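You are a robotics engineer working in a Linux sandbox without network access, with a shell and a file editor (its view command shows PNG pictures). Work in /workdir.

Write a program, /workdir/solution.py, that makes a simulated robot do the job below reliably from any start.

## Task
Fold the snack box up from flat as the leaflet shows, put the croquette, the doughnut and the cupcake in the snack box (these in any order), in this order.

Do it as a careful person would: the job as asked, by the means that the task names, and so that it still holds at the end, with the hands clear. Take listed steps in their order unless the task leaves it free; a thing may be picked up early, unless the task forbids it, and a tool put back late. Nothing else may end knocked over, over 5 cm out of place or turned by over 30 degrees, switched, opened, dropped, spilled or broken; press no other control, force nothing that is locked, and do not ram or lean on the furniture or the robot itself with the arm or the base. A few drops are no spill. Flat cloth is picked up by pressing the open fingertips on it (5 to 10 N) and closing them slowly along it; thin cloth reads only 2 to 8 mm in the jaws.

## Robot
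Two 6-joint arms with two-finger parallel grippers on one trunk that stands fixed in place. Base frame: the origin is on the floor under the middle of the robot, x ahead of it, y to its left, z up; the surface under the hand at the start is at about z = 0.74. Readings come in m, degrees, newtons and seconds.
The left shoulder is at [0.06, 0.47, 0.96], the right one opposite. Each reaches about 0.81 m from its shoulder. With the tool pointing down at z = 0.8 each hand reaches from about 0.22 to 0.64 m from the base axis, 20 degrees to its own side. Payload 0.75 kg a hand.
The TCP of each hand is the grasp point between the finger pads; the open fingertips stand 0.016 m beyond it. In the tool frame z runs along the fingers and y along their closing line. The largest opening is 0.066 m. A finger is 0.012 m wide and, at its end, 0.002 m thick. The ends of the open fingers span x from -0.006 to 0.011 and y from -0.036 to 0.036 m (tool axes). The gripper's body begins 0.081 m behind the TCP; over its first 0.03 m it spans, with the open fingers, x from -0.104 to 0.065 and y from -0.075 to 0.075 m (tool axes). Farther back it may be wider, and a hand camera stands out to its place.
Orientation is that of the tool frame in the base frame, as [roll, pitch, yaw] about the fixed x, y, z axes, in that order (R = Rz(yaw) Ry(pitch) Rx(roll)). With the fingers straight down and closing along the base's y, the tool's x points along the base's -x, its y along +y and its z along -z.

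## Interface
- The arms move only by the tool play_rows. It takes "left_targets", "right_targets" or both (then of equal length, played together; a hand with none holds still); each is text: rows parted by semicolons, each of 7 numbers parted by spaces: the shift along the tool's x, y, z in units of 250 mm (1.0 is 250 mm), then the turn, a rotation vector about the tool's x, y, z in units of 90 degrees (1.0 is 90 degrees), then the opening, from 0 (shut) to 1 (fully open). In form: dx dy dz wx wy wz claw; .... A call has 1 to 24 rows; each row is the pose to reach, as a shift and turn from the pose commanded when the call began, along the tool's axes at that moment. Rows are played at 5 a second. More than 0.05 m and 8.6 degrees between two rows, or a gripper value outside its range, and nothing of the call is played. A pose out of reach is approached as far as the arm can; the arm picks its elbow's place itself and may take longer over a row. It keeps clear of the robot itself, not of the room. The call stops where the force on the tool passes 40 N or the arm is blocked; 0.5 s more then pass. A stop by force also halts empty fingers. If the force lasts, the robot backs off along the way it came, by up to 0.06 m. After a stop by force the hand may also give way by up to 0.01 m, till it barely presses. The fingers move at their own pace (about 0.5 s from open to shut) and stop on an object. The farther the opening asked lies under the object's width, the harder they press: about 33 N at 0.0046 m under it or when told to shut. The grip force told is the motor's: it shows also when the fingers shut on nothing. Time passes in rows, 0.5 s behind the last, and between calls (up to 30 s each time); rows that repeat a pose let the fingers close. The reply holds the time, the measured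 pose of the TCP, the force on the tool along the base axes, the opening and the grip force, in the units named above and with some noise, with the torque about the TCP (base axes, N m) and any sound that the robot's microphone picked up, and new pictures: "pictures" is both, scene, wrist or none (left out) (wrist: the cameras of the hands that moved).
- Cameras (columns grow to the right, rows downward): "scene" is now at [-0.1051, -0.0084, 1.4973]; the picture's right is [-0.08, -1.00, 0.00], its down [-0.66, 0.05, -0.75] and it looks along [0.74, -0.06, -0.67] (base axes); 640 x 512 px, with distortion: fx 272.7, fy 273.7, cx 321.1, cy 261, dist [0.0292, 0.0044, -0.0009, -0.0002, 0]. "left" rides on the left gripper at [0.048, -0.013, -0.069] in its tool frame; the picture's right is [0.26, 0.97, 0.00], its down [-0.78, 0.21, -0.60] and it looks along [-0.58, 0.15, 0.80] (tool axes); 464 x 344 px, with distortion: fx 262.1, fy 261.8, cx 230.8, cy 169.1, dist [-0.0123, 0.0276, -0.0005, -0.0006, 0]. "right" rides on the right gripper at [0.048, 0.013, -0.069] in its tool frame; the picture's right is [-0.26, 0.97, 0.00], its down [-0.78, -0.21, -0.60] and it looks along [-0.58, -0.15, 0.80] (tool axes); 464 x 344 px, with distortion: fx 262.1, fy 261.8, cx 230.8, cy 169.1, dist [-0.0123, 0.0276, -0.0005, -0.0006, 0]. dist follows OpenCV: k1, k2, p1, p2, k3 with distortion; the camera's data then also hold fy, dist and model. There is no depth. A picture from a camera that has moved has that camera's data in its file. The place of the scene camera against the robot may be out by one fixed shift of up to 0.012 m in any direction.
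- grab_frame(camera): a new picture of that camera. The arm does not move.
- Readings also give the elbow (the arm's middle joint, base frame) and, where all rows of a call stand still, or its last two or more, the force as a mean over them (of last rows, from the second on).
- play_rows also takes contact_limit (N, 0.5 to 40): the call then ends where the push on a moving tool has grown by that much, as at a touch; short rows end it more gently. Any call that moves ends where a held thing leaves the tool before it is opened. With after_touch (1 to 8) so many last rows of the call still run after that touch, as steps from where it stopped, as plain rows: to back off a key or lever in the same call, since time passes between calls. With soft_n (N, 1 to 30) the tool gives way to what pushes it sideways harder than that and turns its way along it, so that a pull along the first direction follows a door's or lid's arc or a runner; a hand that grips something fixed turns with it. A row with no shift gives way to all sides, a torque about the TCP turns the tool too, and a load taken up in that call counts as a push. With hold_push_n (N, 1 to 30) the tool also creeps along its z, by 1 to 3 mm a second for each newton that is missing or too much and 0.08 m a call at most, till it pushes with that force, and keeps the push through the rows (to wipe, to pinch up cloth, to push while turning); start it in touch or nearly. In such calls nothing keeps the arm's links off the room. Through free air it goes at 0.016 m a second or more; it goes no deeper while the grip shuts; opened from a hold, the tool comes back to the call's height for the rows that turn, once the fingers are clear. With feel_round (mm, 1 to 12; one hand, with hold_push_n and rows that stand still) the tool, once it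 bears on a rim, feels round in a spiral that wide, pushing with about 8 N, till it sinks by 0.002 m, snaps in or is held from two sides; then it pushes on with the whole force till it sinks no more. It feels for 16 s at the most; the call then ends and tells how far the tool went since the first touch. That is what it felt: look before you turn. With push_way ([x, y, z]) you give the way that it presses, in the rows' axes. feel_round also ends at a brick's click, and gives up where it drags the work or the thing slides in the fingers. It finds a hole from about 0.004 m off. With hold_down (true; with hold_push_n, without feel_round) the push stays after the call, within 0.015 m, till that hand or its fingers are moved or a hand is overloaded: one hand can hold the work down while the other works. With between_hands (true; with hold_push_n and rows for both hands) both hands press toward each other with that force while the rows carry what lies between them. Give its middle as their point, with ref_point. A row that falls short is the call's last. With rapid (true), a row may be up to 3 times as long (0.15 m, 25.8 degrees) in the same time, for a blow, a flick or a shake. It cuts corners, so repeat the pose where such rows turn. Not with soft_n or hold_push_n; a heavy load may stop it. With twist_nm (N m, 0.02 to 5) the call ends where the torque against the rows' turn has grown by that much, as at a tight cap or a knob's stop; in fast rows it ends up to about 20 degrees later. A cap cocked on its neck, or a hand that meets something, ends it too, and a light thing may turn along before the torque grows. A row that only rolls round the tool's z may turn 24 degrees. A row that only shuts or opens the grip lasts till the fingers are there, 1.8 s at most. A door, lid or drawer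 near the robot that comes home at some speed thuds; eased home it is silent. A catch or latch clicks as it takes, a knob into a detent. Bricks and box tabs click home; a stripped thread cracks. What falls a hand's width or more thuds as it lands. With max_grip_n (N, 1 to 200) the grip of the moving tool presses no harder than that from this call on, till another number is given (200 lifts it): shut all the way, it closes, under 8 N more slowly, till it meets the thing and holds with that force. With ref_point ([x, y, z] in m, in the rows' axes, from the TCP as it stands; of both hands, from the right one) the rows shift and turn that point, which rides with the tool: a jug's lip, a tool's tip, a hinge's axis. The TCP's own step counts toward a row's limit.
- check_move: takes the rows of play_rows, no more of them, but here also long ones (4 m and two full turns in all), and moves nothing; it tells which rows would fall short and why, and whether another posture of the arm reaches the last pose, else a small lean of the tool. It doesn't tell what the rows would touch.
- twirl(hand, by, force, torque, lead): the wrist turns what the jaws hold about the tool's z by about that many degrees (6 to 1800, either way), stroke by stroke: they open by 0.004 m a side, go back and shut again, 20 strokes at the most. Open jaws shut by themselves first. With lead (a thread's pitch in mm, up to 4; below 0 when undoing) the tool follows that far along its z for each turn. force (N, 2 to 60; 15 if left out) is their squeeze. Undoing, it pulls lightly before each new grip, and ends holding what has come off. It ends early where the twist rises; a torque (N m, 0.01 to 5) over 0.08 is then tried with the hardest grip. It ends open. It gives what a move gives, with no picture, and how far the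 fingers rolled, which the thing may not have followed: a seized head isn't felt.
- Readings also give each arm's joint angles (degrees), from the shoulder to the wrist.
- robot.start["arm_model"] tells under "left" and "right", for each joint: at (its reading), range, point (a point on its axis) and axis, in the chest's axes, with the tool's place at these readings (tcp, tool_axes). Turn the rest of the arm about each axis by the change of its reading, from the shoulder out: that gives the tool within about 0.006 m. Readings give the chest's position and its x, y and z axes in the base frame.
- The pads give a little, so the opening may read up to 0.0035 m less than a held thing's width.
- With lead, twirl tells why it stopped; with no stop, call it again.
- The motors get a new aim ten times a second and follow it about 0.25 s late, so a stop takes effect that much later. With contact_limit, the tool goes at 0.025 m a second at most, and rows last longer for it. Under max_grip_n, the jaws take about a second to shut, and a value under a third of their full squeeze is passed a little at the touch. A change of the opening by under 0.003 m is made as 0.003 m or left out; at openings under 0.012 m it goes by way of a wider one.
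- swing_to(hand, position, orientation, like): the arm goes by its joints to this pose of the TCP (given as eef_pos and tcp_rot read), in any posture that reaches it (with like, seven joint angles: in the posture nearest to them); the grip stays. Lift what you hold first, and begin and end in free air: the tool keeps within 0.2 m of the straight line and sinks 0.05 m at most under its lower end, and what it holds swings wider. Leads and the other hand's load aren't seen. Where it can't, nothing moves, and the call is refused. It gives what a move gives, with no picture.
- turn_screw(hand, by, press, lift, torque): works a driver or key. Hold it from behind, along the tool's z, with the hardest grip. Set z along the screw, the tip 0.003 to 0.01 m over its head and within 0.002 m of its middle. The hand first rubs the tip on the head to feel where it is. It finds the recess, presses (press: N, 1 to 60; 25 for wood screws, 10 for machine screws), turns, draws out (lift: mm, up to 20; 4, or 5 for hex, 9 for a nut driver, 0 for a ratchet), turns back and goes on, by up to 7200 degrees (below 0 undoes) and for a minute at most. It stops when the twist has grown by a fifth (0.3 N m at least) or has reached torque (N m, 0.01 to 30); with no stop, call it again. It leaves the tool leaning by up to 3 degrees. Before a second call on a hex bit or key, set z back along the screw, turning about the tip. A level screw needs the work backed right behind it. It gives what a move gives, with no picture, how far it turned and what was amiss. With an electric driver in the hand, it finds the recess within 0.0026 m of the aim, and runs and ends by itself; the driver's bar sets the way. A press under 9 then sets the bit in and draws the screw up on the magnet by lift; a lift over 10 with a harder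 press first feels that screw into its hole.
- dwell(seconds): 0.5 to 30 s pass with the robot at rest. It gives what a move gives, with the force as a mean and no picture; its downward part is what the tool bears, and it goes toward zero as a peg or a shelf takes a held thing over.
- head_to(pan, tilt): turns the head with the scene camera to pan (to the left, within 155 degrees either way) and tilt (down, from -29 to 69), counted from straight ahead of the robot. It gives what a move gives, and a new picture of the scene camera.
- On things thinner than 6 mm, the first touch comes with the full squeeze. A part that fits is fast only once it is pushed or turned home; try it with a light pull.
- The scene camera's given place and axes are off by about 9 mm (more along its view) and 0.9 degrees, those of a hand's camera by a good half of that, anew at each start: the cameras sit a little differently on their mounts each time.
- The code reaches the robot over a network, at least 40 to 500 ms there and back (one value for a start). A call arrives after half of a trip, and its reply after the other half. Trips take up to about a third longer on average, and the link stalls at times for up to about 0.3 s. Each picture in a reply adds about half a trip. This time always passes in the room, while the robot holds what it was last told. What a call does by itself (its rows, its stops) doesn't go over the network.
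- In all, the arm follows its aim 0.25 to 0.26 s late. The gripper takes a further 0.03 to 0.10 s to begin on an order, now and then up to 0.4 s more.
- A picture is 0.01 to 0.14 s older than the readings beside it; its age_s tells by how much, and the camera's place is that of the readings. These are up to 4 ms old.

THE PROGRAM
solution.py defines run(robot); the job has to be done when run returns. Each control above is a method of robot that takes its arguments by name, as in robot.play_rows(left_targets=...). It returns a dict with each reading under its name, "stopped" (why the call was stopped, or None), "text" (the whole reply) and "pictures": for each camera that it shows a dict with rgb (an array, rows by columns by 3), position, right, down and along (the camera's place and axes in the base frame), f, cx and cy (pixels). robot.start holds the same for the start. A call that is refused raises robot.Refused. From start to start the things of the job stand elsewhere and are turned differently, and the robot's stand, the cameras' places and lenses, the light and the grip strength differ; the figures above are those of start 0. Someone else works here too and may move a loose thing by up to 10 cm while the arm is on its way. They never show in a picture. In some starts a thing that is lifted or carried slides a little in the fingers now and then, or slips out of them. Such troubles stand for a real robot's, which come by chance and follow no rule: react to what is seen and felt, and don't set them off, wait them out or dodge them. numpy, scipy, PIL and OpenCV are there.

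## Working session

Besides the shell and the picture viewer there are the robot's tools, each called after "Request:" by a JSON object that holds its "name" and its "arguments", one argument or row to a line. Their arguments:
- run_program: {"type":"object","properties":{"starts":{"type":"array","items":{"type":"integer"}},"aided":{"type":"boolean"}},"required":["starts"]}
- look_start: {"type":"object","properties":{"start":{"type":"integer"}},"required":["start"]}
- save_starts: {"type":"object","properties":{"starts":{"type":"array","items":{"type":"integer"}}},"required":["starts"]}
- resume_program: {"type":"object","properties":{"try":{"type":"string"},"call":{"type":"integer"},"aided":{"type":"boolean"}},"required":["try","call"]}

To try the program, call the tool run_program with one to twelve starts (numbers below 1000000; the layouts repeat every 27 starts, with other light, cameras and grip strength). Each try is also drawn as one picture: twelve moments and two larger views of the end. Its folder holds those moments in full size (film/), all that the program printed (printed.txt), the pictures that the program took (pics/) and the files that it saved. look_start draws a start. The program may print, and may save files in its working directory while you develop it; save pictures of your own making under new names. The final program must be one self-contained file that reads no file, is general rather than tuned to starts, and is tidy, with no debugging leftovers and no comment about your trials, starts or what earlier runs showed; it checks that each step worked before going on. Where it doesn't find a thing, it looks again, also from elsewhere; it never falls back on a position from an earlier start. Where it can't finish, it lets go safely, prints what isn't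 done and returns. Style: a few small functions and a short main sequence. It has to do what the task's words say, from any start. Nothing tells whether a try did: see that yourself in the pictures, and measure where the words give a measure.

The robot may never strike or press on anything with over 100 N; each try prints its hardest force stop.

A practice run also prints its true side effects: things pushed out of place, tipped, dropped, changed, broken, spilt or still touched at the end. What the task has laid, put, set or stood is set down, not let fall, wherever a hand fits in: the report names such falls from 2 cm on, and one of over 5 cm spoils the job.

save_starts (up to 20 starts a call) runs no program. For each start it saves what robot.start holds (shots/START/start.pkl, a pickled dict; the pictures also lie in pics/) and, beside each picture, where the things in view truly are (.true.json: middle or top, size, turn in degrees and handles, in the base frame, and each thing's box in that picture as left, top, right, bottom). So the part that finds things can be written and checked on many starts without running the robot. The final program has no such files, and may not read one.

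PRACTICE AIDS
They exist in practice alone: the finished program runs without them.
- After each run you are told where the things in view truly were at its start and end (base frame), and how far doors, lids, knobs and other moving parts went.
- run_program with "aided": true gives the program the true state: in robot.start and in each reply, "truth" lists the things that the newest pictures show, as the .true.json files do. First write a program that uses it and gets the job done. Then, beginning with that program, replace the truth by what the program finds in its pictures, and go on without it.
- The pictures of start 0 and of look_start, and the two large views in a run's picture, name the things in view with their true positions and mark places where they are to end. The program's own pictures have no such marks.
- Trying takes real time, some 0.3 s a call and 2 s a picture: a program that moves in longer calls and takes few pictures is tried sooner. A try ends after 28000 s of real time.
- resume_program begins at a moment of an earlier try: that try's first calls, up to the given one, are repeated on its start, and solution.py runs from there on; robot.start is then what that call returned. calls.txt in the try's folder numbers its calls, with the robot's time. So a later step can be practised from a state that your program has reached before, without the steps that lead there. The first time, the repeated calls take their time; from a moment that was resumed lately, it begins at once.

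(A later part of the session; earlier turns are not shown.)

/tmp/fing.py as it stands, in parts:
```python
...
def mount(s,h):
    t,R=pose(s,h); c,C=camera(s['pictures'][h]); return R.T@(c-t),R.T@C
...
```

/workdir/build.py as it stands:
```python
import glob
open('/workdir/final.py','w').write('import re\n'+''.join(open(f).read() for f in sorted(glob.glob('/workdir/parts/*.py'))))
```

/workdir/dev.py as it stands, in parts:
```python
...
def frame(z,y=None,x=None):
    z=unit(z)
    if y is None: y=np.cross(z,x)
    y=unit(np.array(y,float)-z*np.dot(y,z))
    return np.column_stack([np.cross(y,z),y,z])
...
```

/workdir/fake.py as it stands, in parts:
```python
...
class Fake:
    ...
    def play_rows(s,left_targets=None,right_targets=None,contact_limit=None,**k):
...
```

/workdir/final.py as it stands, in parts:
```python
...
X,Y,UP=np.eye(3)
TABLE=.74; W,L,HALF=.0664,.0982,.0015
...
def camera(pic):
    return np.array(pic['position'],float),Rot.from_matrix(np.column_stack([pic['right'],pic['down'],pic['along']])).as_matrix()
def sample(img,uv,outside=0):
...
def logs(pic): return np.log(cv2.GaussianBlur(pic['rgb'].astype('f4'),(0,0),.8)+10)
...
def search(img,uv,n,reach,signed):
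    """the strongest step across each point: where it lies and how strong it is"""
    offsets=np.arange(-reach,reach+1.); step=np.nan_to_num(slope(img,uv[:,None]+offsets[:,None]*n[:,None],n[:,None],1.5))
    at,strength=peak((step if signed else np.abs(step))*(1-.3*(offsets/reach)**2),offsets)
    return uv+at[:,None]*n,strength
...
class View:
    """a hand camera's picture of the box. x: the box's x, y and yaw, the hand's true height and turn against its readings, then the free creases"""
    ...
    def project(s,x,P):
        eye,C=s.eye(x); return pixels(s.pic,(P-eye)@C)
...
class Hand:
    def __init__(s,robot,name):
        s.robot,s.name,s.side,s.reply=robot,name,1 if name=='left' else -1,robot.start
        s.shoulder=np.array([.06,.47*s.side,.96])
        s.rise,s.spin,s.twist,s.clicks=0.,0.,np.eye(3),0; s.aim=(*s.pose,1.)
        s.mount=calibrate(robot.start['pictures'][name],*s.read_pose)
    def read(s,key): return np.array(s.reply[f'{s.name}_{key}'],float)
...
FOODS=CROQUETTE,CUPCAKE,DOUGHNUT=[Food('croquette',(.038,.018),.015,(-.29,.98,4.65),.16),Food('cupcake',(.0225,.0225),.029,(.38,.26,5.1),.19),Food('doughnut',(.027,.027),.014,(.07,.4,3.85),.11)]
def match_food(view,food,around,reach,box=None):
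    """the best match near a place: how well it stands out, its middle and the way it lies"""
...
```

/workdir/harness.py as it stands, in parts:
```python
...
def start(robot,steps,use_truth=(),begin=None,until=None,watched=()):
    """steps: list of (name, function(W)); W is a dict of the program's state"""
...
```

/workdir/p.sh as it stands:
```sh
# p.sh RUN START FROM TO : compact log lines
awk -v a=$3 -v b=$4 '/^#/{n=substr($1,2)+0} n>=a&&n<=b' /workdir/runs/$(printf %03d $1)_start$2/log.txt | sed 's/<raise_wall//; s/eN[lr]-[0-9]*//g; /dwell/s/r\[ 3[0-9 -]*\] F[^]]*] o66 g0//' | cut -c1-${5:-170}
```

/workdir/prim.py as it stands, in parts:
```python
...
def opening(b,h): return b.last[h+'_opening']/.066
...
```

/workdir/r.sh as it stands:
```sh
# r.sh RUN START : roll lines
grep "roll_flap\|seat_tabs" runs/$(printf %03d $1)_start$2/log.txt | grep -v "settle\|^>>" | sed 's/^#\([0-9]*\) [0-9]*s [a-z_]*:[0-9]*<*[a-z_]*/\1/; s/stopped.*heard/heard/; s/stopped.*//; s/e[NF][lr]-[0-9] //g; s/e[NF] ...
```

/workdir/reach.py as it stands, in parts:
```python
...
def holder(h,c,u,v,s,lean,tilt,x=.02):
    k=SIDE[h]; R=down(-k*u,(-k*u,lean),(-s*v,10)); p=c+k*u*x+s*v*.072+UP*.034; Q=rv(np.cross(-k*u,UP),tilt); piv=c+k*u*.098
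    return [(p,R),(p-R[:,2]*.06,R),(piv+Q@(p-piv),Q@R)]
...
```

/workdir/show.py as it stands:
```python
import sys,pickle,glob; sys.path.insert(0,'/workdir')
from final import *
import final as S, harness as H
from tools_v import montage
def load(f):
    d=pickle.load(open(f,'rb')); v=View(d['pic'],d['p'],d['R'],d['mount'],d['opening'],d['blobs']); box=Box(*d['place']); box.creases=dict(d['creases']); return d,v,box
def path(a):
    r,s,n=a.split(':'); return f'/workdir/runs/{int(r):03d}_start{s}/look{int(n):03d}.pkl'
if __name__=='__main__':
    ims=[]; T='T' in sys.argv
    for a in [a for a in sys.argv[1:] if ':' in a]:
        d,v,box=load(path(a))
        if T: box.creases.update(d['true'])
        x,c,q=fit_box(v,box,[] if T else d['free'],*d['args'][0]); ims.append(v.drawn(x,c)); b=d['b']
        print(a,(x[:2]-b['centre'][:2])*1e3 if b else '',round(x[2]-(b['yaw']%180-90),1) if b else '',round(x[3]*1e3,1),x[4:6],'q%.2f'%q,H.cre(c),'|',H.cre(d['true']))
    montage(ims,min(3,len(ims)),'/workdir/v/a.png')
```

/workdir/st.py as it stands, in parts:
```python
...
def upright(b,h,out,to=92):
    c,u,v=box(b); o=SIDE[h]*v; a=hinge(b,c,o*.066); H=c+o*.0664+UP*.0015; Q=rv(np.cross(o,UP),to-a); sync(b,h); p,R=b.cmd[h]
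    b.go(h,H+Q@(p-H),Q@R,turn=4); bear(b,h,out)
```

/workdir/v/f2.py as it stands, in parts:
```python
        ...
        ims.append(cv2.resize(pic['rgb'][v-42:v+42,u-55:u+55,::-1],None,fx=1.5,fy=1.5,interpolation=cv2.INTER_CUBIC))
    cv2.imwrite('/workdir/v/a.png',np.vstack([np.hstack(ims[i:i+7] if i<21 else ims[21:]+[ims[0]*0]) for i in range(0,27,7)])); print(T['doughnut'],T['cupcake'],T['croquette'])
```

```bash
cd /workdir && ./p.sh 75 1 127 160 110 | sed 's/ eN.*//; s/ N8.*//' ; ./p.sh 75 5 296 306 150
```

```text
#127 198s view:244<look l[448 368 145] F[ 3 -2 -1] o66 g0 [370 302 y-1] F13
>>  look#127 d[-6 7] y0 dz-3 w[-0.1 -0.4] q0.99 F8/13
#128 201s touch_down:295<lever_wall l[456 307 98] F[-2 2 -1] o66 g0 [370 302 y-1] F13
#129 202s settle:226<touch_down l[463 304 47] F[1 0 1] o66 g0 [370 302 y-1] F13
#130 203s settle:229<touch_down l[457 305 41] F[1 1 0] o66 g0 [370 302 y-1] F13
#131 204s settle:229<touch_down l[455 304 41] F[0 0 1] o66 g0 [370 302 y-1] F13
#132 204s settle:229<touch_down l[454 304 40] F[-2 1 0] o66 g0 [370 302 y-1] F13
#133 206s touch_down:296<lever_wall l[454 304 22] F[ 0 -1 4] o66 g0 [370 302 y-1] F13
#134 208s lever_wall:307 l[456 303 22] F[-5 3 20] o66 g0 [372 301 y-1] F13
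#135 210s lever_wall:309 l[456 303 22] F[ 0 1 14] o66 g0 [372 301 y-1] F13
#136 211s lever_wall:309 l[456 303 22] F[ 2 2 16] o66 g0 [372 301 y-1] F13
#137 212s lever_wall:309 l[455 303 23] F[ 4 0 15] o65 g0 [372 301 y-1] F13
#138 213s lever_wall:309 l[454 304 23] F[ 8 0 17] o65 g0 [372 301 y-1] F13
#139 214s lever_wall:309 l[454 304 23] F[ 9 0 16] o65 g0 [371 300 y-1] F13
#140 216s lever_wall:309 l[451 303 23] F[ 9 2 17] o65 g0 [368 300 y-1] F13
#141 216s lever_wall:313 l[449 302 23] F[ 7 3 17] o65 g0 [366 299 y-1] F13
#142 218s lever_wall:313 l[446 301 22] F[ 5 2 17] o65 g0 [363 298 y-1] F13
#143 218s lever_wall:313 l[446 301 22] F[ 6 3 17] o65 g0 [362 298 y-1] F13
#144 219s lever_wall:313 l[446 300 22] F[ 5 3 17] o65 g0 [362 298 y-1] F13
#145 220s lever_wall:313 l[446 300 21] F[ 4 3 17] o65 g0 [362 298 y-1] F13
#146 221s lever_wall:313 l[445 300 21] F[ 4 4 16] o65 g0 [361 298 y-1] F13
#147 222s lever_wall:313 l[445 299 21] F[ 4 2 17] o65 g0 [360 297 y-1] F13
#148 223s lever_wall:313 l[445 299 20] F[ 5 2 18] o65 g0 [360 297 y-1] F13
#149 224s lever_wall:313 l[445 299 20] F[ 5 1 16] o65 g0 [360 297 y-1] F13
#150 225s lever_wall:313 l[445 299 19] F[ 4 2 16] o65 g0 [360 297 y-1] F13
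#151 226s lever_wall:313 l[445 299 19] F[ 5 1 18] o65 g0 [359 297 y-1] F13
#152 227s lever_wall:313 l[445 299 18] F[ 0 3 17] o66 g0 [359 297 y-1] F13
#153 228s lever_wall:315 l[442 299 19] F[ 8 0 15] o60 g10 [358 297 y-1] F13
#154 230s lever_wall:320 l[439 299 21] F[ 5 1 18] o59 g9 [358 297 y-1] F24
#155 233s lever_wall:320 l[437 301 24] F[ 5 2 17] o57 g9 [358 297 y-1] F36
#156 236s lever_wall:320 l[436 303 27] F[ 7 3 16] o52 g6 [355 296 y-1] F44
#157 239s lever_wall:321 l[436 303 27] F[ 8 2 15] o52 g5 r[ 330 -298 257] F[0 0 0] o66 g0 [354 295 y-1] F44
#158 242s lever_wall:322 l[439 314 87] F[-3 2 0] o66 g0 [342 303 y-1] F21
#159 243s view:244<look l[419 375 146] F[ 3 -1 0] o66 g0 [342 303 y-1] F21
#160 244s view:244<look l[419 375 146] F[ 3 -1 -1] o66 g0 [342 303 y-1] F21
>>  look#160 d[-6 8] y0 dz-1 w[ 0.3 -0.3] q0.97 F17/21
#296 519s follow:238<roll_flap r[389 -29 60] F[-1 -8 22] o49 g0 [384 77 y1] F85 N84 or92 sr80 ir14 eFr111 eNr103 
#297 521s follow:238<roll_flap r[388 -30 59] F[ 3 -3 17] o49 g0 [384 77 y0] F85 N84 or92 sr83 ir12 eFr107 eNr103 
#298 522s follow:238<roll_flap r[388 -31 59] F[ 5 1 16] o50 g1 [384 77 y0] F85 N85 or91 sr84 ir10 eFr106 eNr102 
#299 524s follow:234<roll_flap r[389 -28 63] F[ -7 -13 29] o47 g0 [384 77 y0] F85 N85 or91 sr85 ir10 eFr106 eNr102 
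#300 525s follow:238<roll_flap r[389 -28 62] F[-1 -6 31] o47 g0 [384 77 y0] F86 N85 or91 sr85 ir11 eFr106 eNr102 
#301 526s follow:238<roll_flap r[389 -28 62] F[ 3 -1 28] o48 g0 [384 77 y0] F86 N86 or91 sr87 ir11 eFr106 eNr102 
#302 528s follow:238<roll_flap r[389 -29 61] F[ 5 4 24] o48 g2 [384 77 y0] F87 N86 or91 sr88 ir11 eFr105 eNr102 
#303 529s follow:234<roll_flap r[390 -25 62] F[2 3 4] o45 g0 [384 77 y0] F86 N86 or90 sr92 ir7 eFr90 eNr90 stopped in row 4 (right hand): the force on
#304 531s roll_flap:453<lock_end r[390 -24 63] F[ 0 -1 2] o33 g0 [384 77 y1] F86 N86 or86 sr96 ir7 eFr89 eNr89 
#305 532s roll_flap:453<lock_end r[390 -22 64] F[-1 1 3] o23 g0 [383 76 y1] F86 N86 or84 sr96 ir7 eFr89 eNr89 
#306 534s roll_flap:453<lock_end r[390 -22 65] F[0 0 2] o18 g5 [383 76 y1] F86 N86 or83 sr96 ir7 eFr89 eNr89 
```

```bash
cd /workdir && ./p.sh 75 5 275 296 150; python3 show.py 75:5:275 >/dev/null 2>&1; for s in 1 2 3 4 6 8 10; do grep "follow:[0-9]*<roll_flap r" runs/075_start$s/log.txt | sed -n 6,9p | sed 's/^#[0-9]* [0-9]*s [a-z_]*:[0-9]*<*[a-z_]* r//; s/ g[0-9]*//; s/e[NF][lr]-*[0-9]* //g; s/stopped.*//; s/ F[0-9]* N[0-9]* or[0-9]*//; s/ o[0-9]*//; s/ y[-0-9]*//' | tr -s ' ' | tr '\n' '|'; echo; done
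```

```text
#275 485s view:244<look r[310 -72 137] F[ 2 4 -1] o66 g0 [379 76 y0] F85 N79 or48 eFr82 eNr78 
>>  look#275 d[-3 -5] y0 dz1 w[-0.3 0.8] q0.88 F89/85 or51/48
>> == slide1 #275 485s [379 76 y0] F85 N79 or48 eFr82 eNr78
#276 488s nudge_near_wall:442<lock_end r[273 -5 130] F[-1 -3 1] o0 g24 [379 76 y0] F85 N79 or48 eFr82 eNr78 
#277 490s settle:226<nudge_near_wall r[278 4 60] F[1 1 2] o0 g24 [380 76 y0] F85 N79 or48 eFr82 eNr78 
#278 492s settle:229<nudge_near_wall r[276 2 45] F[ 0 -1 0] o0 g24 [380 76 y0] F85 N79 or48 eFr82 eNr78 
#279 493s follow:234<nudge_near_wall r[287 -1 41] F[-3 -4 2] o0 g24 [380 76 y0] F85 N80 or48 eFr82 eNr78 
#280 495s follow:234<nudge_near_wall r[296 1 43] F[-3 -4 2] o0 g24 [380 76 y0] F85 N92 or47 eFr82  eNr88 
#281 496s follow:234<nudge_near_wall r[300 3 43] F[-7 -7 3] o0 g23 [383 77 y1] F85 N92 or47 eFr82  eNr88 
#282 499s nudge_near_wall:443<lock_end r[274 -4 106] F[ 0 1 -3] o0 g23 [383 77 y1] F85 N84 or47 eFr82 eNr82 
#283 501s roll_flap:451<lock_end r[ 378 -127 88] F[1 2 1] o0 g23 [383 77 y1] F85 N84 or47 eFr82 eNr82 
#284 502s settle:226<roll_flap r[ 376 -118 62] F[-3 -2 1] o0 g24 [383 77 y1] F85 N84 or47 eFr82 eNr82 
#285 503s settle:229<roll_flap r[ 381 -114 65] F[-3 -2 1] o0 g23 [383 77 y1] F85 N84 or47 eFr82 eNr82 
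#286 505s follow:234<roll_flap r[382 -83 65] F[-2 -4 2] o0 g23 [384 77 y1] F85 N83 or54 eFr84 eNr82 
#287 507s follow:234<roll_flap r[382 -71 69] F[-2 -3 1] o25 g0 [384 77 y1] F85 N82 or68 sr2 ir2 eFr86 eNr85 
#288 508s follow:234<roll_flap r[381 -62 67] F[-2 -3 2] o50 g0 [384 77 y1] F85 N82 or81 sr3 ir2 eFr88 eNr88 
#289 510s follow:234<roll_flap r[381 -51 66] F[-2 -4 1] o50 g0 [384 77 y1] F85 N82 or90 sr3 ir2 eFr90 eNr90 
#290 511s follow:234<roll_flap r[386 -47 62] F[-3 -9 4] o49 g0 [384 77 y1] F85 N82 or91 sr11 ir6 eFr98 eNr95 
#291 512s follow:234<roll_flap r[386 -40 61] F[ -2 -10 6] o49 g0 [384 77 y1] F85 N82 or92 sr36 ir8 eFr115 eNr103 
#292 514s follow:234<roll_flap r[387 -35 57] F[-2 -9 7] o49 g0 [384 77 y1] F85 N81 or92 sr69 ir8 eFr115 eNr103 
#293 515s follow:234<roll_flap r[388 -32 59] F[ -5 -15 16] o49 g0 [384 77 y1] F85 N82 or92 sr74 ir14 eFr120 eNr103 
#294 516s follow:238<roll_flap r[388 -31 58] F[ 2 -4 12] o49 g0 [384 77 y1] F85 N82 or92 sr76 ir13 eFr117 eNr103 
#295 518s follow:234<roll_flap r[388 -29 61] F[ -7 -16 23] o49 g0 [384 77 y1] F85 N83 or92 sr78 ir14 eFr114 eNr103 
#296 519s follow:238<roll_flap r[389 -29 60] F[-1 -8 22] o49 g0 [384 77 y1] F85 N84 or92 sr80 ir14 eFr111 eNr103 
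[406 -33 59] F[ -2 -10 5] [396 82] sr53 ir9 |[404 -25 56] F[ 0 -5 4] [396 82] sr75 ir8 |[399 -19 52] F[ 0 -4 5] [396 82] sr95 ir10 |[396 -14 45] F[ 0 -2 5] [396 82] sr99 ir23 |
[405 -41 63] F[ -4 -10 6] [397 80] sr49 ir7 |[406 -34 60] F[-3 -8 6] [398 80] sr73 ir8 |[406 -30 59] F[-3 -8 10] [398 80] sr82 ir12 |[398 -21 46] F[-1 -4 4] [398 80] sr98 ir27 |
[411 -37 63] F[-2 -8 4] [401 80] sr48 ir10 |[411 -32 60] F[-2 -6 5] [401 80] sr70 ir9 |[408 -26 56] F[ 0 -2 5] [401 80] sr88 ir8 |[405 -20 50] F[-2 -5 6] [401 80] sr99 ir13 |
[395 -37 57] F[-1 -7 5] [393 75] sr47 ir10 |[396 -34 55] F[ 2 -5 5] [393 75] sr65 ir10 |[388 -25 47] F[ 0 -3 5] [392 75] sr98 ir10 |[382 -19 39] F[-1 -2 5] [392 75] sr99 ir29 |
[403 -40 60] F[-3 -9 6] [395 78] sr51 ir9 |[402 -33 57] F[-2 -7 6] [395 78] sr74 ir9 |[401 -29 56] F[-3 -7 10] [395 78] sr82 ir13 |[401 -21 53] F[-2 -5 11] [395 78] sr79 ir28 |
[388 -39 56] F[-4 -8 4] [388 77] sr52 ir10 |[389 -34 53] F[-1 -7 5] [388 77] sr72 ir9 |[385 -27 49] F[ 0 -2 4] [388 77] sr89 ir9 |[384 -24 43] F[-2 -4 6] [388 77] sr99 ir16 |
[395 -28 58] F[-3 -8 5] [400 82] sr46 ir10 |[396 -24 54] F[-1 -8 5] [400 82] sr73 ir10 |[388 -15 50] F[ 0 -2 3] [400 82] sr95 ir9 |[386 -11 43] F[ 1 -1 5] [400 82] sr99 ir26 |
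```

```bash
cd /workdir && for s in 1 2 3 4 5 6 8 10; do echo -n "S$s "; grep -h "in box\|landmark\|survey\| h0\.\|grip\|   set" runs/075_start$s/out.txt | python3 -c "
import sys,re,collections
d=collections.defaultdict(list)
for l in sys.stdin:
    w=l.split(); q=re.search(r'q(-?[\d.]+)',l)
    if w[0]=='in': d['in'+w[2][:3]].append(float(q[1]))
    elif w[0]=='landmark': d['lm'].append(re.sub(' +',' ',l.split('landmark')[1].strip())[1:22])
    elif w[0]=='survey': d['sv'].append(float(q[1]))
    elif q: d['h'+w[0][:3]].append(float(q[1]))
print(' '.join(f'{k}{min(v)}' if k!='lm' else str(v) for k,v in d.items()), len(d['sv']))"; grep -h "   head" runs/075_start$s/out.txt | awk '{printf "%s ",$NF}'; echo; done; which black autopep8 yapf ruff pyflakes flake8; python3 -c "import pyflakes" 
```

```text
S1 sv0.4 hcro0.51 incro0.43 ['0.41 [2. 0. 0.] side ', '0.47 [ 0. -1. 0.] sid'] hcup0.7 incup0.7 hdou0.51 indou0.55 3
0.91 1.0 1.0 1.0 1.0 1.0 1.0 1.0 1.0 1.0 
S2 sv0.05 hcro0.69 incro0.36 ['0.47 [4. 3. 0.] side ', '0.39 [4. 4. 0.] side '] hcup0.69 incup0.48 hdou0.46 indou0.45 5
1.0 1.0 1.0 1.0 1.0 1.0 1.0 1.0 1.0 0.99 
S3 sv0.04 hcro0.53 incro0.38 ['0.45 [3. 2. 0.] side ', '0.41 [4. 2. 0.] side '] hcup0.58 incup0.69 hdou0.44 indou0.46 5
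1.0 1.0 1.0 1.0 1.0 1.0 1.0 1.0 0.99 1.0 
S4 sv0.35 hcro0.52 incro0.33 ['0.34 [-11. -4. 0.] si', '0.32 [-5. 2. 0.] side'] hcup0.5 incup0.63 hdou0.33 indou0.23 3
1.0 1.0 1.0 1.0 0.99 1.0 1.0 0.99 1.0 0.99 
S5 sv0.33 hcro0.5 incro0.3 ['0.26 [-7. 0. 0.] side', '0.32 [-3. -1. 0.] sid'] hcup0.56 incup0.59 hdou0.45 indou0.31 3
1.0 1.0 1.0 1.0 1.0 0.99 0.99 0.99 0.99 0.99 
S6 sv0.67 hcro0.61 incro0.38 ['0.35 [2. 0. 0.] side ', '0.34 [1. 1. 0.] side '] hcup0.73 incup0.65 hdou0.63 indou0.42 3
0.99 1.0 0.99 1.0 0.98 0.98 0.98 0.98 0.97 1.0 
S8 sv0.12 hcro0.62 incro0.6 ['0.66 [-4. 1. 0.] side', '0.64 [-3. 1. 0.] side'] hcup0.7 incup0.72 hdou0.55 indou0.5 4
1.0 0.99 0.99 0.99 0.97 0.98 0.97 0.98 1.0 0.94 
S10 sv0.39 hcro0.55 incro0.46 ['0.46 [-3. 4. 0.] side', '0.50 [-2. 4. 0.] side'] hcup0.63 incup0.65 hdou0.47 indou0.57 3
1.0 1.0 1.0 1.0 1.0 0.99 1.0 1.0 1.0 1.0 which: no black in (/usr/local/sbin:/usr/local/bin:/usr/sbin:/usr/bin:/sbin:/bin)
which: no autopep8 in (/usr/local/sbin:/usr/local/bin:/usr/sbin:/usr/bin:/sbin:/bin)
which: no yapf in (/usr/local/sbin:/usr/local/bin:/usr/sbin:/usr/bin:/sbin:/bin)
which: no ruff in (/usr/local/sbin:/usr/local/bin:/usr/sbin:/usr/bin:/sbin:/bin)
which: no pyflakes in (/usr/local/sbin:/usr/local/bin:/usr/sbin:/usr/bin:/sbin:/bin)
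which: no flake8 in (/usr/local/sbin:/usr/local/bin:/usr/sbin:/usr/bin:/sbin:/bin)
Traceback (most recent call last):
  File "<string>", line 1, in <module>
    import pyflakes
ModuleNotFoundError: No module named 'pyflakes'
```

```bash
cd /workdir && cat > v/f9.py <<'E'
import sys,glob,pickle,re; sys.path.insert(0,'/workdir')
import final as S; from final import *
M=np.array([(1,-2,1),(1,0,-1),(1/3,1/3,1/3)]).T
ims=[]
for r in sorted(glob.glob('/workdir/runs/075_start*')):
    fs=[f for f in sorted(glob.glob(r+'/food*cro.pkl')) if abs(pickle.load(open(f,'rb'))['args'][1]-.08)<1e-6]
    s=r.split('_')[1]
    for f in (fs[0],fs[-1]):
        c=pickle.load(open(f,'rb')); v=View(c['pic'],c['p'],c['R'],c['mount'],c['opening']); s+=' |'
        for food in FOODS:
            q,P,_=match_food(v,food,*c['args']); u=v.project(np.zeros(7),P-UP*TABLE).astype(int); s+=f' {q:.2f}'
            if f==fs[-1] or food is DOUGHNUT: s+=str(np.median((logs(c['pic'])@M)[u[1]-14:u[1]+14,u[0]-14:u[0]+14].reshape(-1,3),0).round(2)).replace('0.','.')
    ims.append(cv2.resize(c['pic']['rgb'][20:290,100:360,::-1],None,fx=.9,fy=.9)); print(re.sub(' +',' ',s))
cv2.imwrite('/workdir/v/a.png',np.vstack([np.hstack(ims[:4]),np.hstack(ims[4:])]))
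E
python3 v/f9.py
```

```text
start1 | 0.52 0.00 0.02[-.15 .14 4.33] | 0.54[-.38 1.1 4.73] 0.71[.38 .4 5.11] 0.55[.02 .49 3.88]
start10 | 0.58 0.00 0.03[-.15 .57 4.12] | 0.56[-.39 1.07 4.89] 0.68[.34 .3 5.28] 0.57[.06 .44 4.02]
start2 | 0.44 0.01 0.05[-.13 .51 3.9 ] | 0.39[-.21 .82 4.85] 0.53[.38 .13 5.42] 0.45[.08 .29 3.94]
start3 | 0.52 0.01 0.08[-.07 .38 4.04] | 0.44[-.13 .89 4.59] 0.70[.48 .23 5.19] 0.46[.11 .39 3.64]
start4 | 0.37 0.02 0.15[-.07 .49 4.16] | 0.35[-.19 .77 4.89] 0.65[.44 .21 5.12] 0.23[-.03 .41 4.03]
start5 | 0.41 0.02 0.10[-.07 .21 3.95] | 0.38[-.23 .95 5.05] 0.59[.42 .34 5.3 ] 0.31[.1 .48 3.84]
start6 | 0.51 0.01 0.08[-.11 .53 4.2 ] | 0.40[-.18 .77 4.86] 0.69[.44 .25 5.18] 0.42[.09 .35 3.54]
start8 | 0.60 0.01 0.06[-.12 .54 3.98] | 0.67[-.22 1.03 4.52] 0.72[.44 .29 5.22] 0.50[.06 .44 3.67]
```

View /workdir/v/a.png

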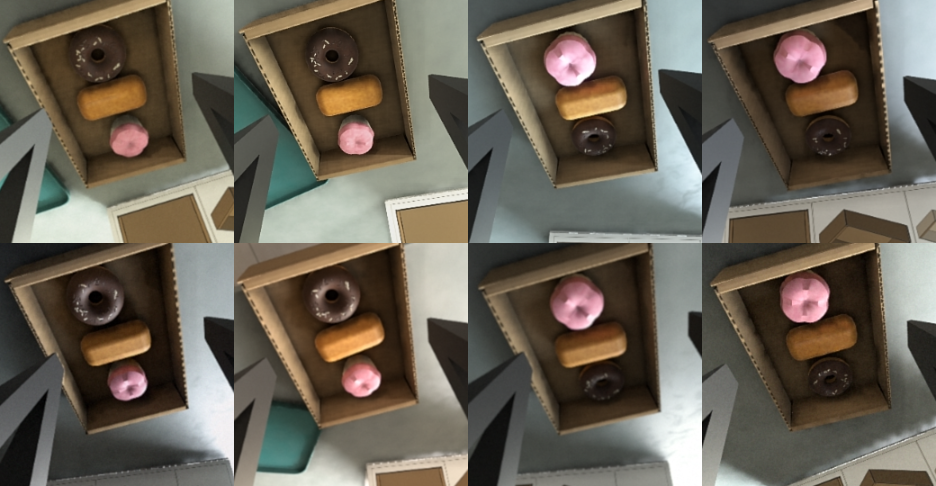

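```bash
cd /workdir && mkdir -p src && cat > src/a_model.py <<'E'
"""Folds the snack box up from its flat blank and packs the croquette, the cupcake and the doughnut into it.

The box is measured by fitting a model of its panels to the edges in the pictures, the food by its colour and
shape. Lengths are in metres and angles in degrees. The box's axes are 'far' (across it) and 'left' (along it);
a 'side' of 1 or -1 picks the far or near long wall, and each hand folds the end that lies on its own side.
"""
import re

import cv2
import numpy as np
from scipy.spatial.transform import Rotation

X, Y, UP = np.eye(3)
LEVEL = X + Y
SIDES = (1, -1)
TABLE = 0.74
JAWS = 0.066
STAY = (None, None, None)


class Failed(Exception):
    """A step that could not be done."""


# ---------------------------------------------------------------- geometry

def length(v):
    return np.linalg.norm(v, axis=-1)


def unit(v):
    return np.asarray(v, float) / length(v)[..., None]


def cos(deg):
    return np.cos(np.radians(deg))


def sin(deg):
    return np.sin(np.radians(deg))


def rotation(vector):
    return Rotation.from_rotvec(np.radians(vector)).as_matrix()


def turn(axis, deg):
    return rotation(unit(axis) * deg)


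def turn_between(A, B):
    return np.degrees(Rotation.from_matrix(A.T @ B).as_rotvec())


def arc(origin, first, second, deg, radius):
    return origin + (first * cos(deg) + second * sin(deg)) * radius


def down(bulge, *leans):
    """Tool axes with the fingers down and the gripper's back toward bulge; each (way, degrees) leans the tips."""
    R = np.column_stack([-bulge, np.cross(UP, bulge), -UP])
    for way, deg in leans:
        R = turn(np.cross(-UP, way), deg) @ R
    return R


def tip(R, claw=0, toward=None):
    """From the TCP to a fingertip: of open jaws, the one that lies toward the given way."""
    side = 0 if toward is None else np.sign(R[:, 1] @ toward)
    return R @ [0.004, side * claw * JAWS / 2, 0.016]


def tip_at(point, R, claw=0, toward=None):
    return point - tip(R, claw, toward), R, claw


# ---------------------------------------------------------------- the box

def outline(*millimetres):
    """A panel's corners, away from its crease and along it, given those of one half."""
    return np.array([*millimetres, *[(r, -t) for r, t in millimetres[::-1]]]) / 1000


HALF_WIDTH, HALF_LENGTH, HALF_CARD, WALL_HEIGHT, EAR_CREASE = 0.0664, 0.0982, 0.0015, 0.0484, 0.095
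BASE = outline((-98.2, 66.4), (98.2, 66.4))
WALL = outline((0, 94.5), (48, 94.5))
EAR = np.array([(3, 0), (3, 57.3), (5.8, 60.4), (30.2, 60.4), (43.8, 37.1), (46.8, 0)]) / 1000
FLAP = {'outer': outline((0, 68.3), (48, 68.3)), 'strip': outline((0, 65), (7, 65)),
        'inner': outline((0, 64.3), (45.7, 61.7))}
FLAT = {**{(name, s): 0.0 for name in ('wall', *FLAP) for s in SIDES},
        **{('ear', s, end): 0.0 for s in SIDES for end in SIDES}}
SLOT_RIM = ([(0.089 + 0.0022 * s, t, -s, 0) for s in SIDES for t in (0.027, 0.035, 0.043)]
            + [(0.089, 0.0348 + 0.0137 * s, 0, -s) for s in SIDES * 2])
SLOTS = np.vstack([np.multiply(SLOT_RIM, [end, s, end, s]) for end in SIDES for s in SIDES])


class Box:
    """What is known of the box: its x, y and yaw, the angles of its creases and where the food lies in it."""

    def __init__(self, place, creases=FLAT):
        self.place, self.creases, self.inside = np.array(place, float), dict(creases), {}

    @property
    def centre(self):
        return np.r_[self.place[:2], TABLE]

    @property
    def far(self):
        return turn(UP, self.place[2]) @ X

    @property
    def left(self):
        return turn(UP, self.place[2]) @ Y

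    @property
    def rigid(self):
        """Whether a locked end holds the long walls upright."""
        return any(self.creases['inner', end] > 90 for end in SIDES)

    def covers(self, points, margin):
        across, along = (np.abs((points - self.centre) @ axis) for axis in (self.far, self.left))
        return (across < HALF_WIDTH + margin) & (along < HALF_LENGTH + margin)


def flap_state(end, *angles):
    return {(name, end): deg for name, deg in zip(FLAP, (*angles, 0, 0))}


def panels(creases):
    """Each panel's origin, axis away from its crease, second axis and outline, in the box's frame."""
    found = {('base',): (UP * HALF_CARD, Y, X, BASE)}
    for s in SIDES:
        origin, deg = X * s * HALF_WIDTH + UP * HALF_CARD, creases['wall', s]
        rising, inward = arc(0, X * s, UP, deg, 1), arc(0, UP, -X * s, deg, 1)
        found['wall', s] = origin, rising, Y, WALL
        for end in SIDES:
            along = arc(0, Y * end, inward, creases['ear', s, end], 1)
            found['ear', s, end] = origin + Y * end * EAR_CREASE, rising, along, EAR
        origin, deg = Y * s * HALF_LENGTH + UP * HALF_CARD, 0
        for name, shape in FLAP.items():
            deg += creases[name, s]
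            found[name, s] = origin, arc(0, Y * s, UP, deg, 1), X, shape
            origin = arc(origin, Y * s, UP, deg, shape[1, 0])
    return found


def outline_points(name, shape):
    """Points round a panel, with their outward directions; the long creases, which hardly show, are left out."""
    rows = []
    for a, b in zip(shape, np.roll(shape, -1, 0)):
        count, outward = int(length(b - a) / 0.006), unit(b - a)[::-1] * [1, -1]
        outward *= np.sign(outward @ (a - shape.mean(0)))
        rows += [[*(a + (b - a) * (i + 0.5) / count), *outward] for i in range(count)]
    rows = np.array(rows)
    if name == 'base':
        return np.vstack([SLOTS, rows[(abs(rows[:, 3]) < 0.5) | (abs(rows[:, 0]) > 0.07)]])
    return rows[(rows[:, 2] > -0.5) | (abs(rows[:, 1]) > 0.07)] if name == 'wall' else rows


OUTLINES = {key: outline_points(key[0], panel[3]) for key, panel in panels(FLAT).items()}


def edges(creases):
    """The outline points of all panels (the slots' first), their outward directions and their tangents."""
    parts = []
    for key, (origin, first, second, _) in panels(creases).items():
        rows = OUTLINES[key]
        parts.append([origin + rows[:, :2] @ [first, second], rows[:, 2:] @ [first, second],
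                      rows[:, 2:] @ [-second, first]])
    parts[0][0][:len(SLOTS), 2] += HALF_CARD
    return np.concatenate(parts, axis=1)


def first_hit(creases, eye, points):
    """How far along each ray from the eye (1 at its point) the box is first met."""
    nearest, rays = np.full(len(points), np.inf), points - eye
    for origin, first, second, shape in panels(creases).values():
        normal, side = np.cross(first, second), np.roll(shape, -1, 0) - shape
        t = ((origin - eye) @ normal) / (rays @ normal + 1e-12)
        hit = (eye + rays * t[:, None] - origin) @ np.array([first, second]).T
        left = side[:, 0] * (hit[:, 1:] - shape[:, 1]) - side[:, 1] * (hit[:, :1] - shape[:, 0])
        nearest = np.where(((left > 0).all(1) | (left < 0).all(1)) & (t > 0), np.minimum(nearest, t), nearest)
    return nearest


E
cat > src/b_pictures.py <<'E'
# ---------------------------------------------------------------- pictures

FINGER_EDGES = np.array([[(9.1, 33, 16), (-1.1, 33, 16)], [(9.1, 33.1, 16), (15.3, 47.4, -16)],
                         [(-1.1, 33, 16), (-17.9, 37.1, -34)]]) / 1000
FINGER_HULL = np.array([(x, y, z) for z, xs, thick in ((16, (-1, 9), 2), (-40, (-20, 21), 27), (-62, (-28, 24), 38))
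                        for x in xs for y in (0, thick)]) / 1000


def camera(pic):
    axes = Rotation.from_matrix(np.column_stack([pic['right'], pic['down'], pic['along']])).as_matrix()
    return np.array(pic['position'], float), axes


def pixels(pic, points):
    """Where points given in the camera's frame show in its picture."""
    x, y = np.moveaxis(points[..., :2] / np.maximum(points[..., 2:], 1e-3), -1, 0)
    k1, k2, p1, p2, k3 = pic['dist']
    r = np.minimum(x * x + y * y, 3)
    gain = 1 + r * (k1 + r * (k2 + r * k3))
    return np.stack([pic['f'] * (x * gain + 2 * p1 * x * y + p2 * (r + 2 * x * x)) + pic['cx'],
                     pic['fy'] * (y * gain + p1 * (r + 2 * y * y) + 2 * p2 * x * y) + pic['cy']], -1)


def log_colours(pic):
    return np.log(cv2.GaussianBlur(pic['rgb'].astype('f4'), (0, 0), 0.8) + 10)


def sample(image, uv, outside=0):
    places = np.clip(uv, -99, 9999).reshape(len(uv), -1, 2).astype('f4')
    return cv2.remap(image, places, None, cv2.INTER_LINEAR, borderValue=outside).reshape(uv.shape[:-1])


def grid(steps, dimensions):
    return np.stack(np.meshgrid(*[steps] * dimensions, *[[0.0]] * (3 - dimensions)), -1)


def edge_normals(project, points, tangents):
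    uv = project(points)
    return uv, unit(project(points + tangents * 1e-4) - uv)[:, ::-1] * [1, -1]


def contrast(image, uv, normals, gap):
    return np.nan_to_num(sample(image, uv - normals * gap, np.nan) - sample(image, uv + normals * gap, np.nan))


def contrast_across(image, uv, normals, offsets, gap):
    return contrast(image, uv[:, None] + offsets[:, None] * normals[:, None], normals[:, None], gap)


def find_edges(image, uv, normals, reach, signed):
    """The strongest step in the image across each point: where it lies and how strong it is."""
    offsets = np.arange(-reach, reach + 1.0)
    steps = contrast_across(image, uv, normals, offsets, 1.5)
    steps = (steps if signed else np.abs(steps)) * (1 - 0.3 * (offsets / reach) ** 2)
    best = np.clip(steps.argmax(1), 1, len(offsets) - 2)
    before, peak, after = (steps[np.arange(len(uv)), best + i] for i in (-1, 0, 1))
    shift = offsets[best] + np.clip((before - after) / (2 * np.minimum(before - 2 * peak + after, -1e-6)), -1, 1)
    return uv + shift[:, None] * normals, peak


def robust_fit(residual, x, mean, sigma, scale, rounds):
    """Gauss-Newton steps that discount outliers and keep x near a prior."""
    for _ in range(rounds):
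        r = residual(x)
        J = np.array([(residual(x + step * 1e-3) - r) * 1e3 for step in np.diag(sigma)]).T
        weight = 1 / (1 + (r / scale) ** 2) / max(scale, 2) ** 2
        curvature = J.T @ (J * weight[:, None]) + np.eye(len(x))
        x = x - sigma * np.linalg.solve(curvature, J.T @ (weight * r) + (x - mean) / sigma)
    return x


def calibrate(pic, p, R):
    """A hand camera's true place and axes in the tool frame, from the edges of the open fingers."""
    eye, axes = camera(pic)
    eye, axes, grey = R.T @ (eye - p), R.T @ axes, log_colours(pic).mean(2)
    ends = np.vstack([FINGER_EDGES, FINGER_EDGES * [1, -1, 1]])
    points = np.vstack([ends[:, 0] * (1 - t) + ends[:, 1] * t for t in np.linspace(0.12, 0.88, 12)])
    tangents = np.tile(ends[:, 1] - ends[:, 0], (12, 1)) * 30

    def project(x, points):
        return pixels(pic, (points - eye - x[:3]) @ axes @ rotation(x[3:]))

    normals = edge_normals(lambda q: project(np.zeros(6), q), points, tangents)[1]
    shifts = grid(np.linspace(-0.015, 0.015, 31), 3).reshape(-1, 3)
    steps = contrast(cv2.GaussianBlur(grey, (0, 0), 1.2), project(np.zeros(6), points - shifts[:, None]), normals, 1.5)
    x = np.r_[shifts[np.minimum(np.abs(steps), 0.15).sum(1).argmax()], 0, 0, 0]
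    for reach in (6, 4, 3):
        uv, normals = edge_normals(lambda q: project(x, q), points, tangents)
        found, strength = find_edges(grey, uv, normals, reach, False)
        x = robust_fit(lambda y: ((project(y, points) - found) * normals).sum(1) * (strength > 0.06),
                       x, 0, np.repeat([0.005, 0.344], 3), reach / 4, 3)
    return eye + x[:3], axes @ rotation(x[3:])


class View:
    """A picture from a hand at (p, R), or from the head, which has no opening. Blobs are balls that hide things.

    A fit x holds the box's x, y and yaw, how much the camera is higher and turned than read, then crease angles.
    """

    def __init__(self, pic, p, R, mount, opening=None, blobs=()):
        self.pic, self.p, self.R, self.mount, self.opening, self.blobs = pic, p, R, mount, opening, blobs
        self.colours = log_colours(pic)
        self.brown, self.grey = self.colours[..., 0] - self.colours[..., 2], self.colours.mean(2)
        fingers = np.zeros(self.grey.shape, 'u1')
        for side in () if opening is None else SIDES:
            corners = pixels(pic, ((FINGER_HULL + Y * opening / 2) * [1, side, 1] - mount[0]) @ mount[1])
            cv2.fillConvexPoly(fingers, cv2.convexHull(corners.astype('i4')), 1)
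        self.fingers = cv2.dilate(fingers, np.ones((11, 11))).astype('f4')
        glare = (cv2.GaussianBlur(pic['rgb'][..., 0], (0, 0), 3) > 251) & (self.brown > 0.03)
        self.hidden = self.fingers + glare

    def eye(self, x):
        """The camera's place and axes in the box's frame."""
        back, R = turn(UP, -x[2]), rotation(x[4:7]) @ self.R
        return back @ (self.p + UP * x[3] + R @ self.mount[0] - [x[0], x[1], TABLE]), back @ R @ self.mount[1]

    def project(self, x, points):
        eye, axes = self.eye(x)
        return pixels(self.pic, (points - eye) @ axes)

    def clear(self, uv):
        return sample(self.hidden, uv, 1) == 0

    def rim(self, x, creases):
        """The outline points' pixels and outward normals, and which of them show against the table or a slot."""
        (eye, axes), (points, outward, tangents) = self.eye(x), edges(creases)
        uv, normals = edge_normals(lambda q: self.project(x, q), points, tangents)
        normals *= np.sign((normals * (self.project(x, points + outward * 1e-4) - uv)).sum(1))[:, None]
        rays = points - eye
        seen = (rays @ axes[:, 2] > 0.04) & self.clear(uv - 4 * normals) & self.clear(uv)
        for centre, radius in self.blobs:
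            centre = turn(UP, -x[2]) @ (centre - [x[0], x[1], TABLE]) - eye
            seen &= length(rays * np.clip(rays @ centre / length(rays) ** 2, 0, 1)[:, None] - centre) > radius
        silhouette = np.zeros(self.grey.shape, 'u1')
        for origin, first, second, shape in panels(creases).values():
            corners = self.project(x, origin + shape @ [first, second])
            cv2.fillConvexPoly(silhouette, (corners * 16).astype('i4'), 1, shift=4)
        rim = sample(silhouette.astype('f4'), uv + 1.8 * normals) < 0.5
        empty = [creases['inner', end] < 90 for end in np.sign(SLOTS[:, 0])]
        rim[:len(SLOTS)] = (first_hit(creases, eye, points[:len(SLOTS)]) > 0.99) & empty
        return uv, normals, seen & rim

    def search(self, x, creases, shift, yaw):
        """The place within this shift and yaw where the box's rim best parts brown card from the table."""
        _, normals, rim = self.rim(x, creases)
        points, brown, best = edges(creases)[0][rim], cv2.GaussianBlur(self.brown, (0, 0), 3), (-1, x)
        count = 2 * int(shift / 0.016 / length(self.eye(x)[0])) + 1
        shifts = grid(np.linspace(-shift, shift, count), 2).reshape(-1, 3)
        for deg in np.linspace(-yaw, yaw, 2 * int(yaw / 2.5) + 1) if rim.any() else ():
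            y = x + np.eye(len(x))[2] * deg
            uv = self.project(y, points + (shifts @ turn(UP, y[2]))[:, None])
            score = (np.clip(contrast(brown, uv, normals[rim], 7), 0, 0.5) * self.clear(uv)).sum(1)
            if score.max() > best[0]:
                y[:3] += shifts[score.argmax()]
                best = score.max(), y
        return best[1]

    def refine(self, x, creases, mean, sigma, reaches):
        """Pulls the rim onto the edges near it; returns the fit and the share of the rim that met one."""
        def residual(y):
            return ((self.project(y, edges(creases(y))[0][use]) - found[use]) * normals[use]).sum(1)

        slots = slice(len(SLOTS))
        for reach in reaches:
            uv, normals, rim = self.rim(x, creases(x))
            if rim.sum() < 25:
                return x, 0
            found, strength = find_edges(self.brown, uv, normals, reach, True)
            found[slots], strength[slots] = find_edges(self.grey, uv[slots], normals[slots], reach, True)
            use = rim & (strength > max(0.06, 0.3 * np.percentile(strength[rim], 75))) & self.clear(found)
            x = robust_fit(residual, x, mean, sigma, reach / 3, 2)
        return x, (np.abs(residual(x)) < 1.8).sum() / rim.sum()

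    def shows_folded(self, x, creases, ear):
        """Whether the ear's cut edge shows as a line across the box's end."""
        rows = OUTLINES[ear][(OUTLINES[ear][:, :2] > [0.02, 0.012]).all(1)]
        for deg in range(60, 121, 4):
            folded = {**creases, ear: deg}
            origin, first, second, _ = panels(folded)[ear]
            points = origin + rows[:, :2] @ [first, second]
            uv, normals = edge_normals(lambda q: self.project(x, q), points, rows[:, 2:] @ [second, -first])
            seen = (first_hit(folded, self.eye(x)[0], points) > 0.98) & self.clear(uv)
            steps = np.abs(contrast_across(self.grey, uv, normals, np.linspace(-3, 3, 13), 1)).max(1)
            if np.minimum(steps[seen], 0.2).sum() > 0.125 * (seen.sum() + 2):
                return True
        return False


def head_view(reply, hands=()):
    pic = reply['pictures']['scene']
    eye, axes = camera(pic)
    return View(pic, eye, np.eye(3), (np.zeros(3), axes), blobs=[blob for hand in hands for blob in hand.blobs()])


def fit_box(view, box, free, shift, yaw):
    """Fits the box's place and its free creases to a view; returns the fit, all creases and the matched share."""
    def creases(x):
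        return {**box.creases, **dict(zip(free, x[7:]))}

    tilt, reaches = (0.4, (6, 4, 3, 2)) if view.opening is None else (2.5, (16, 10, 6, 4, 3))
    sigma = np.array([0.02, 0.02, 10, 0.006, tilt, tilt, 0.01] + [15] * len(free))
    x = mean = np.r_[view.search(np.r_[box.place, 0, 0, 0, 0], box.creases, shift, yaw), [box.creases[f] for f in free]]
    best_merit, best, best_share, noise = -1, x, 0, np.random.default_rng(0)
    for attempt in range(16):
        x, share = view.refine(x, creases, mean, sigma, reaches)
        merit = share - 0.005 * (((x - mean) / sigma)[3:] ** 2).sum()
        if merit > best_merit:
            best_merit, best, best_share = merit, x, share
        if best_share > 0.93 or attempt > 2 and best_share < 0.4:
            break
        x = (mean if attempt % 2 else best) + noise.normal(size=len(x)) * sigma * 0.3 * (attempt > 0)
    return best, creases(best), best_share


def best_fit(view, box, free, guesses, shift, yaw):
    """Where the box doesn't look as expected, tries other guesses of its creases too."""
    fits = [fit_box(view, box, free, shift, yaw)]
    if fits[0][2] < 0.85:
        fits += [fit_box(view, Box(box.place, {**box.creases, **guess}), free, shift, yaw) for guess in guesses]
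    return max(fits, key=lambda fit: fit[2])


E
cat > src/c_hand.py <<'E'
# ---------------------------------------------------------------- hands

class Hand:
    """One arm. Its aim is the commanded (position, axes, claw); rise and twist correct its readings."""

    def __init__(self, robot, name):
        self.robot, self.name, self.reply = robot, name, robot.start
        self.side = 1 if name == 'left' else -1
        self.shoulder = np.array([0.06, 0.47 * self.side, 0.96])
        self.rise, self.spin, self.twist, self.clicks, self.load = 0.0, 0.0, np.eye(3), 0, None
        self.aim = (*self.pose, 1.0)
        self.mount = calibrate(robot.start['pictures'][name], *self.read_pose)

    def read(self, key):
        return np.array(self.reply[f'{self.name}_{key}'], float)

    @property
    def read_pose(self):
        return self.read('eef_pos'), Rotation.from_euler('xyz', self.read('tcp_rot'), degrees=True).as_matrix()

    @property
    def pose(self):
        p, R = self.read_pose
        return p + UP * self.rise, self.twist @ R

    @property
    def gap(self):
        return float(self.read('opening'))

    def correct(self, rise, twist):
        p, R, claw = self.aim
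        self.aim = p + UP * (rise - self.rise), twist @ self.twist.T @ R, claw
        self.rise, self.twist = rise, twist

    def give(self, force):
        """How far the soft arm has to be commanded aside to push with this force; it is softest about its waist."""
        out = (self.pose[0] - self.shoulder) * LEVEL
        across = np.cross(UP, out)
        return force * 0.001 + across * (across @ force) * (1 / 48 - 0.001 / (out @ out))

    def sync(self):
        """Counts the next move from where the hand really is."""
        self.aim = (*self.pose, self.aim[2])

    def ease(self):
        """Counts the load as lag, so that the next move takes it off."""
        self.aim = (self.pose[0] - self.give(self.read('force')), *self.aim[1:])

    def move(self, *path, step=0.03, swing=8, **options):
        """Goes through waypoints (position, axes, claw), where None keeps a value; returns why it stopped early."""
        rows = [self.aim]
        for waypoint in path:
            p0, R0, c0 = start = rows[-1]
            p, R, claw = (old if new is None else new for old, new in zip(start, waypoint))
            w = turn_between(R0, R)
            count = 1 + int(max(length(p - p0) / step, length(w) / swing))
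            rows += [(p0 + (p - p0) * t, R0 @ rotation(w * t), c0 + (claw - c0) * t)
                     for t in np.arange(1, count + 1) / count]
        for first in range(1, len(rows), 22):
            why = self.play(rows[first:first + 22], options)
            row = re.search(r'in row (\d+)', why or '')
            if row and 'held thing' in why:
                rest = rows[min(first + int(row[1]), len(rows) - 1):]
                return self.move(*rest, step=step * 1.5, swing=swing, **options)
            if why:
                return why
        return None

    def play(self, rows, options):
        p0, R0, _ = self.aim
        numbers = [(*(R0.T @ self.twist @ (p - p0) / 0.25), *(turn_between(R0, R) / 90), np.clip(claw, 0, 1))
                   for p, R, claw in rows]
        text = ';'.join(' '.join(f'{number:.5f}' for number in row) for row in numbers)
        self.reply, self.aim = self.robot.play_rows(**{self.name + '_targets': text}, **options), rows[-1]
        self.clicks += self.reply['text'].count('click')
        if self.reply['stopped']:
            self.sync()
        return self.reply['stopped']

    def shift(self, by, **options):
        return self.move((self.aim[0] + by, None, None), **options)

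    def grip(self, claw, rows, **options):
        self.move(*[(None, None, claw)] * rows, **options)

    def pressing(self, force):
        """The options for rows that press down with this force."""
        return dict(hold_push_n=force, push_way=(self.aim[1].T @ self.twist @ -UP).tolist())

    def press(self, force, rows, **options):
        self.move(*[STAY] * rows, **self.pressing(force), **options)

    def wait(self, seconds):
        self.reply = self.robot.dwell(seconds=seconds)

    def settle(self, p, R, claw, tolerance=0.0015, **options):
        """Goes to a pose in free air and takes out the arm's lag."""
        self.move((p, R, claw), **options)
        for _ in range(3):
            if length(self.pose[0] - p) < tolerance and length(turn_between(self.pose[1], R)) < 1.5:
                break
            self.sync()
            self.move((p, R, claw), **options)

    def follow(self, path, most=0.014, gain=0.6, lag=np.inf, relief=None):
        """Keeps to a path against a load, leading it by no more than most; tells whether it got to the end.

        It gives up where the hand lags its aim by more than lag, and steps aside by relief where it jams.
        """
        lead = np.zeros(3)
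        for p, R, claw in path:
            stopped = self.move((p + lead, R, claw), STAY, step=0.006, swing=4)
            if stopped or length(p + lead - self.pose[0]) > lag:
                return False
            lead = lead + gain * (p - self.pose[0])
            lead *= most / max(most, length(lead))
            for _ in range(3):
                if relief is not None and self.read('force')[2] > 13:
                    self.move((self.aim[0] + relief, None, None), STAY, STAY)
                    lead = lead + relief
        return True

    def let_go(self, claw=0.4):
        for _ in range(3):
            p, R = self.pose
            if not self.move((p, None, claw), STAY, (p - R[:, 2] * 0.04 + UP * 0.04, None, claw), step=0.015):
                break
        self.sync()

    def park(self):
        self.move((np.array([0.33, 0.38 * self.side, 0.98]), down(X, (-Y * self.side, 20)), 1))

    def view(self, target, R, distance):
        """Puts the hand's camera this far from a target, and takes its picture and the head's."""
        eye, axes = self.mount
        self.move((target - R @ (axes @ unit([0, -0.12, 1]) * distance + eye), R, 1))
        self.move(STAY, pictures='both')
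        p, R = self.read_pose
        return View(self.reply['pictures'][self.name], p, turn(UP, self.spin) @ R, self.mount, self.gap)

    def snap(self):
        self.move(STAY, pictures='wrist')
        return View(self.reply['pictures'][self.name], *self.pose, self.mount, self.gap)

    def blobs(self):
        """Balls that cover the gripper, for what it hides in a picture."""
        (p, R), half = self.pose, self.gap / 2
        sizes = (0, 0.015 + half), (0.03, 0.025 + half), (0.06, 0.04 + half), (0.13, 0.095), (0.2, 0.06)
        return [(p - R[:, 2] * back, size) for back, size in sizes]


# ---------------------------------------------------------------- measuring the box

def find_blank(robot):
    for pan in (None, 10, -10, 25):
        reply = robot.grab_frame(camera='scene') if pan is None else robot.head_to(pan=pan, tilt=50)
        x, _, share = fit_box(head_view(reply), Box([0.42, 0.1, 0]), [], 0.3, 90)
        if share > 0.5:
            return Box(x[:3])
    raise Failed('the flat box is not to be seen')


def look(hand, box, R, offset, free=(), guesses=(), holder=None, distance=0.25):
    """Measures the box from above. That also shows the hand's true height and tilt; the head gives the yaw."""
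    for higher, shift, yaw, least in ((0, 0.04, 10, 0.7), (0.05, 0.12, 30, 0.6), (0.025, 0.06, 15, 0.5)):
        view = hand.view(box.centre + offset, R, distance + higher)
        view.blobs = holder.blobs() if holder else []
        x, creases, share = best_fit(view, box, free, guesses, shift, yaw)
        if share < least:
            continue
        box.place, box.creases = x[:3].copy(), creases
        seen, _, share = fit_box(head_view(hand.reply, filter(None, (hand, holder))), box, [], 0.035, 10)
        spin = seen[2] - x[2] if share > 0.4 else 0
        box.place = np.r_[(view.p + turn(UP, spin) @ (box.centre - view.p))[:2], x[2] + spin]
        hand.spin += spin
        hand.correct(x[3], turn(UP, spin) @ rotation(x[4:7]) @ view.R @ hand.read_pose[1].T)
        return view, x
    raise Failed('the box is not to be seen')


def seen_by_head(hand, box, expected, within):
    """The box's x, y and yaw as the head camera has them, or None; the expected place is tried first."""
    view = head_view(hand.robot.grab_frame(camera='scene'), [hand])
    for shift, yaw, least in ((within, 3, 0.6), (0.11, 15, 0.5)):
        x, _, share = fit_box(view, Box(expected, box.creases), [], shift, yaw)
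        if share > least:
            return x[:3]
    return None


E
```

```text
(no output)
```

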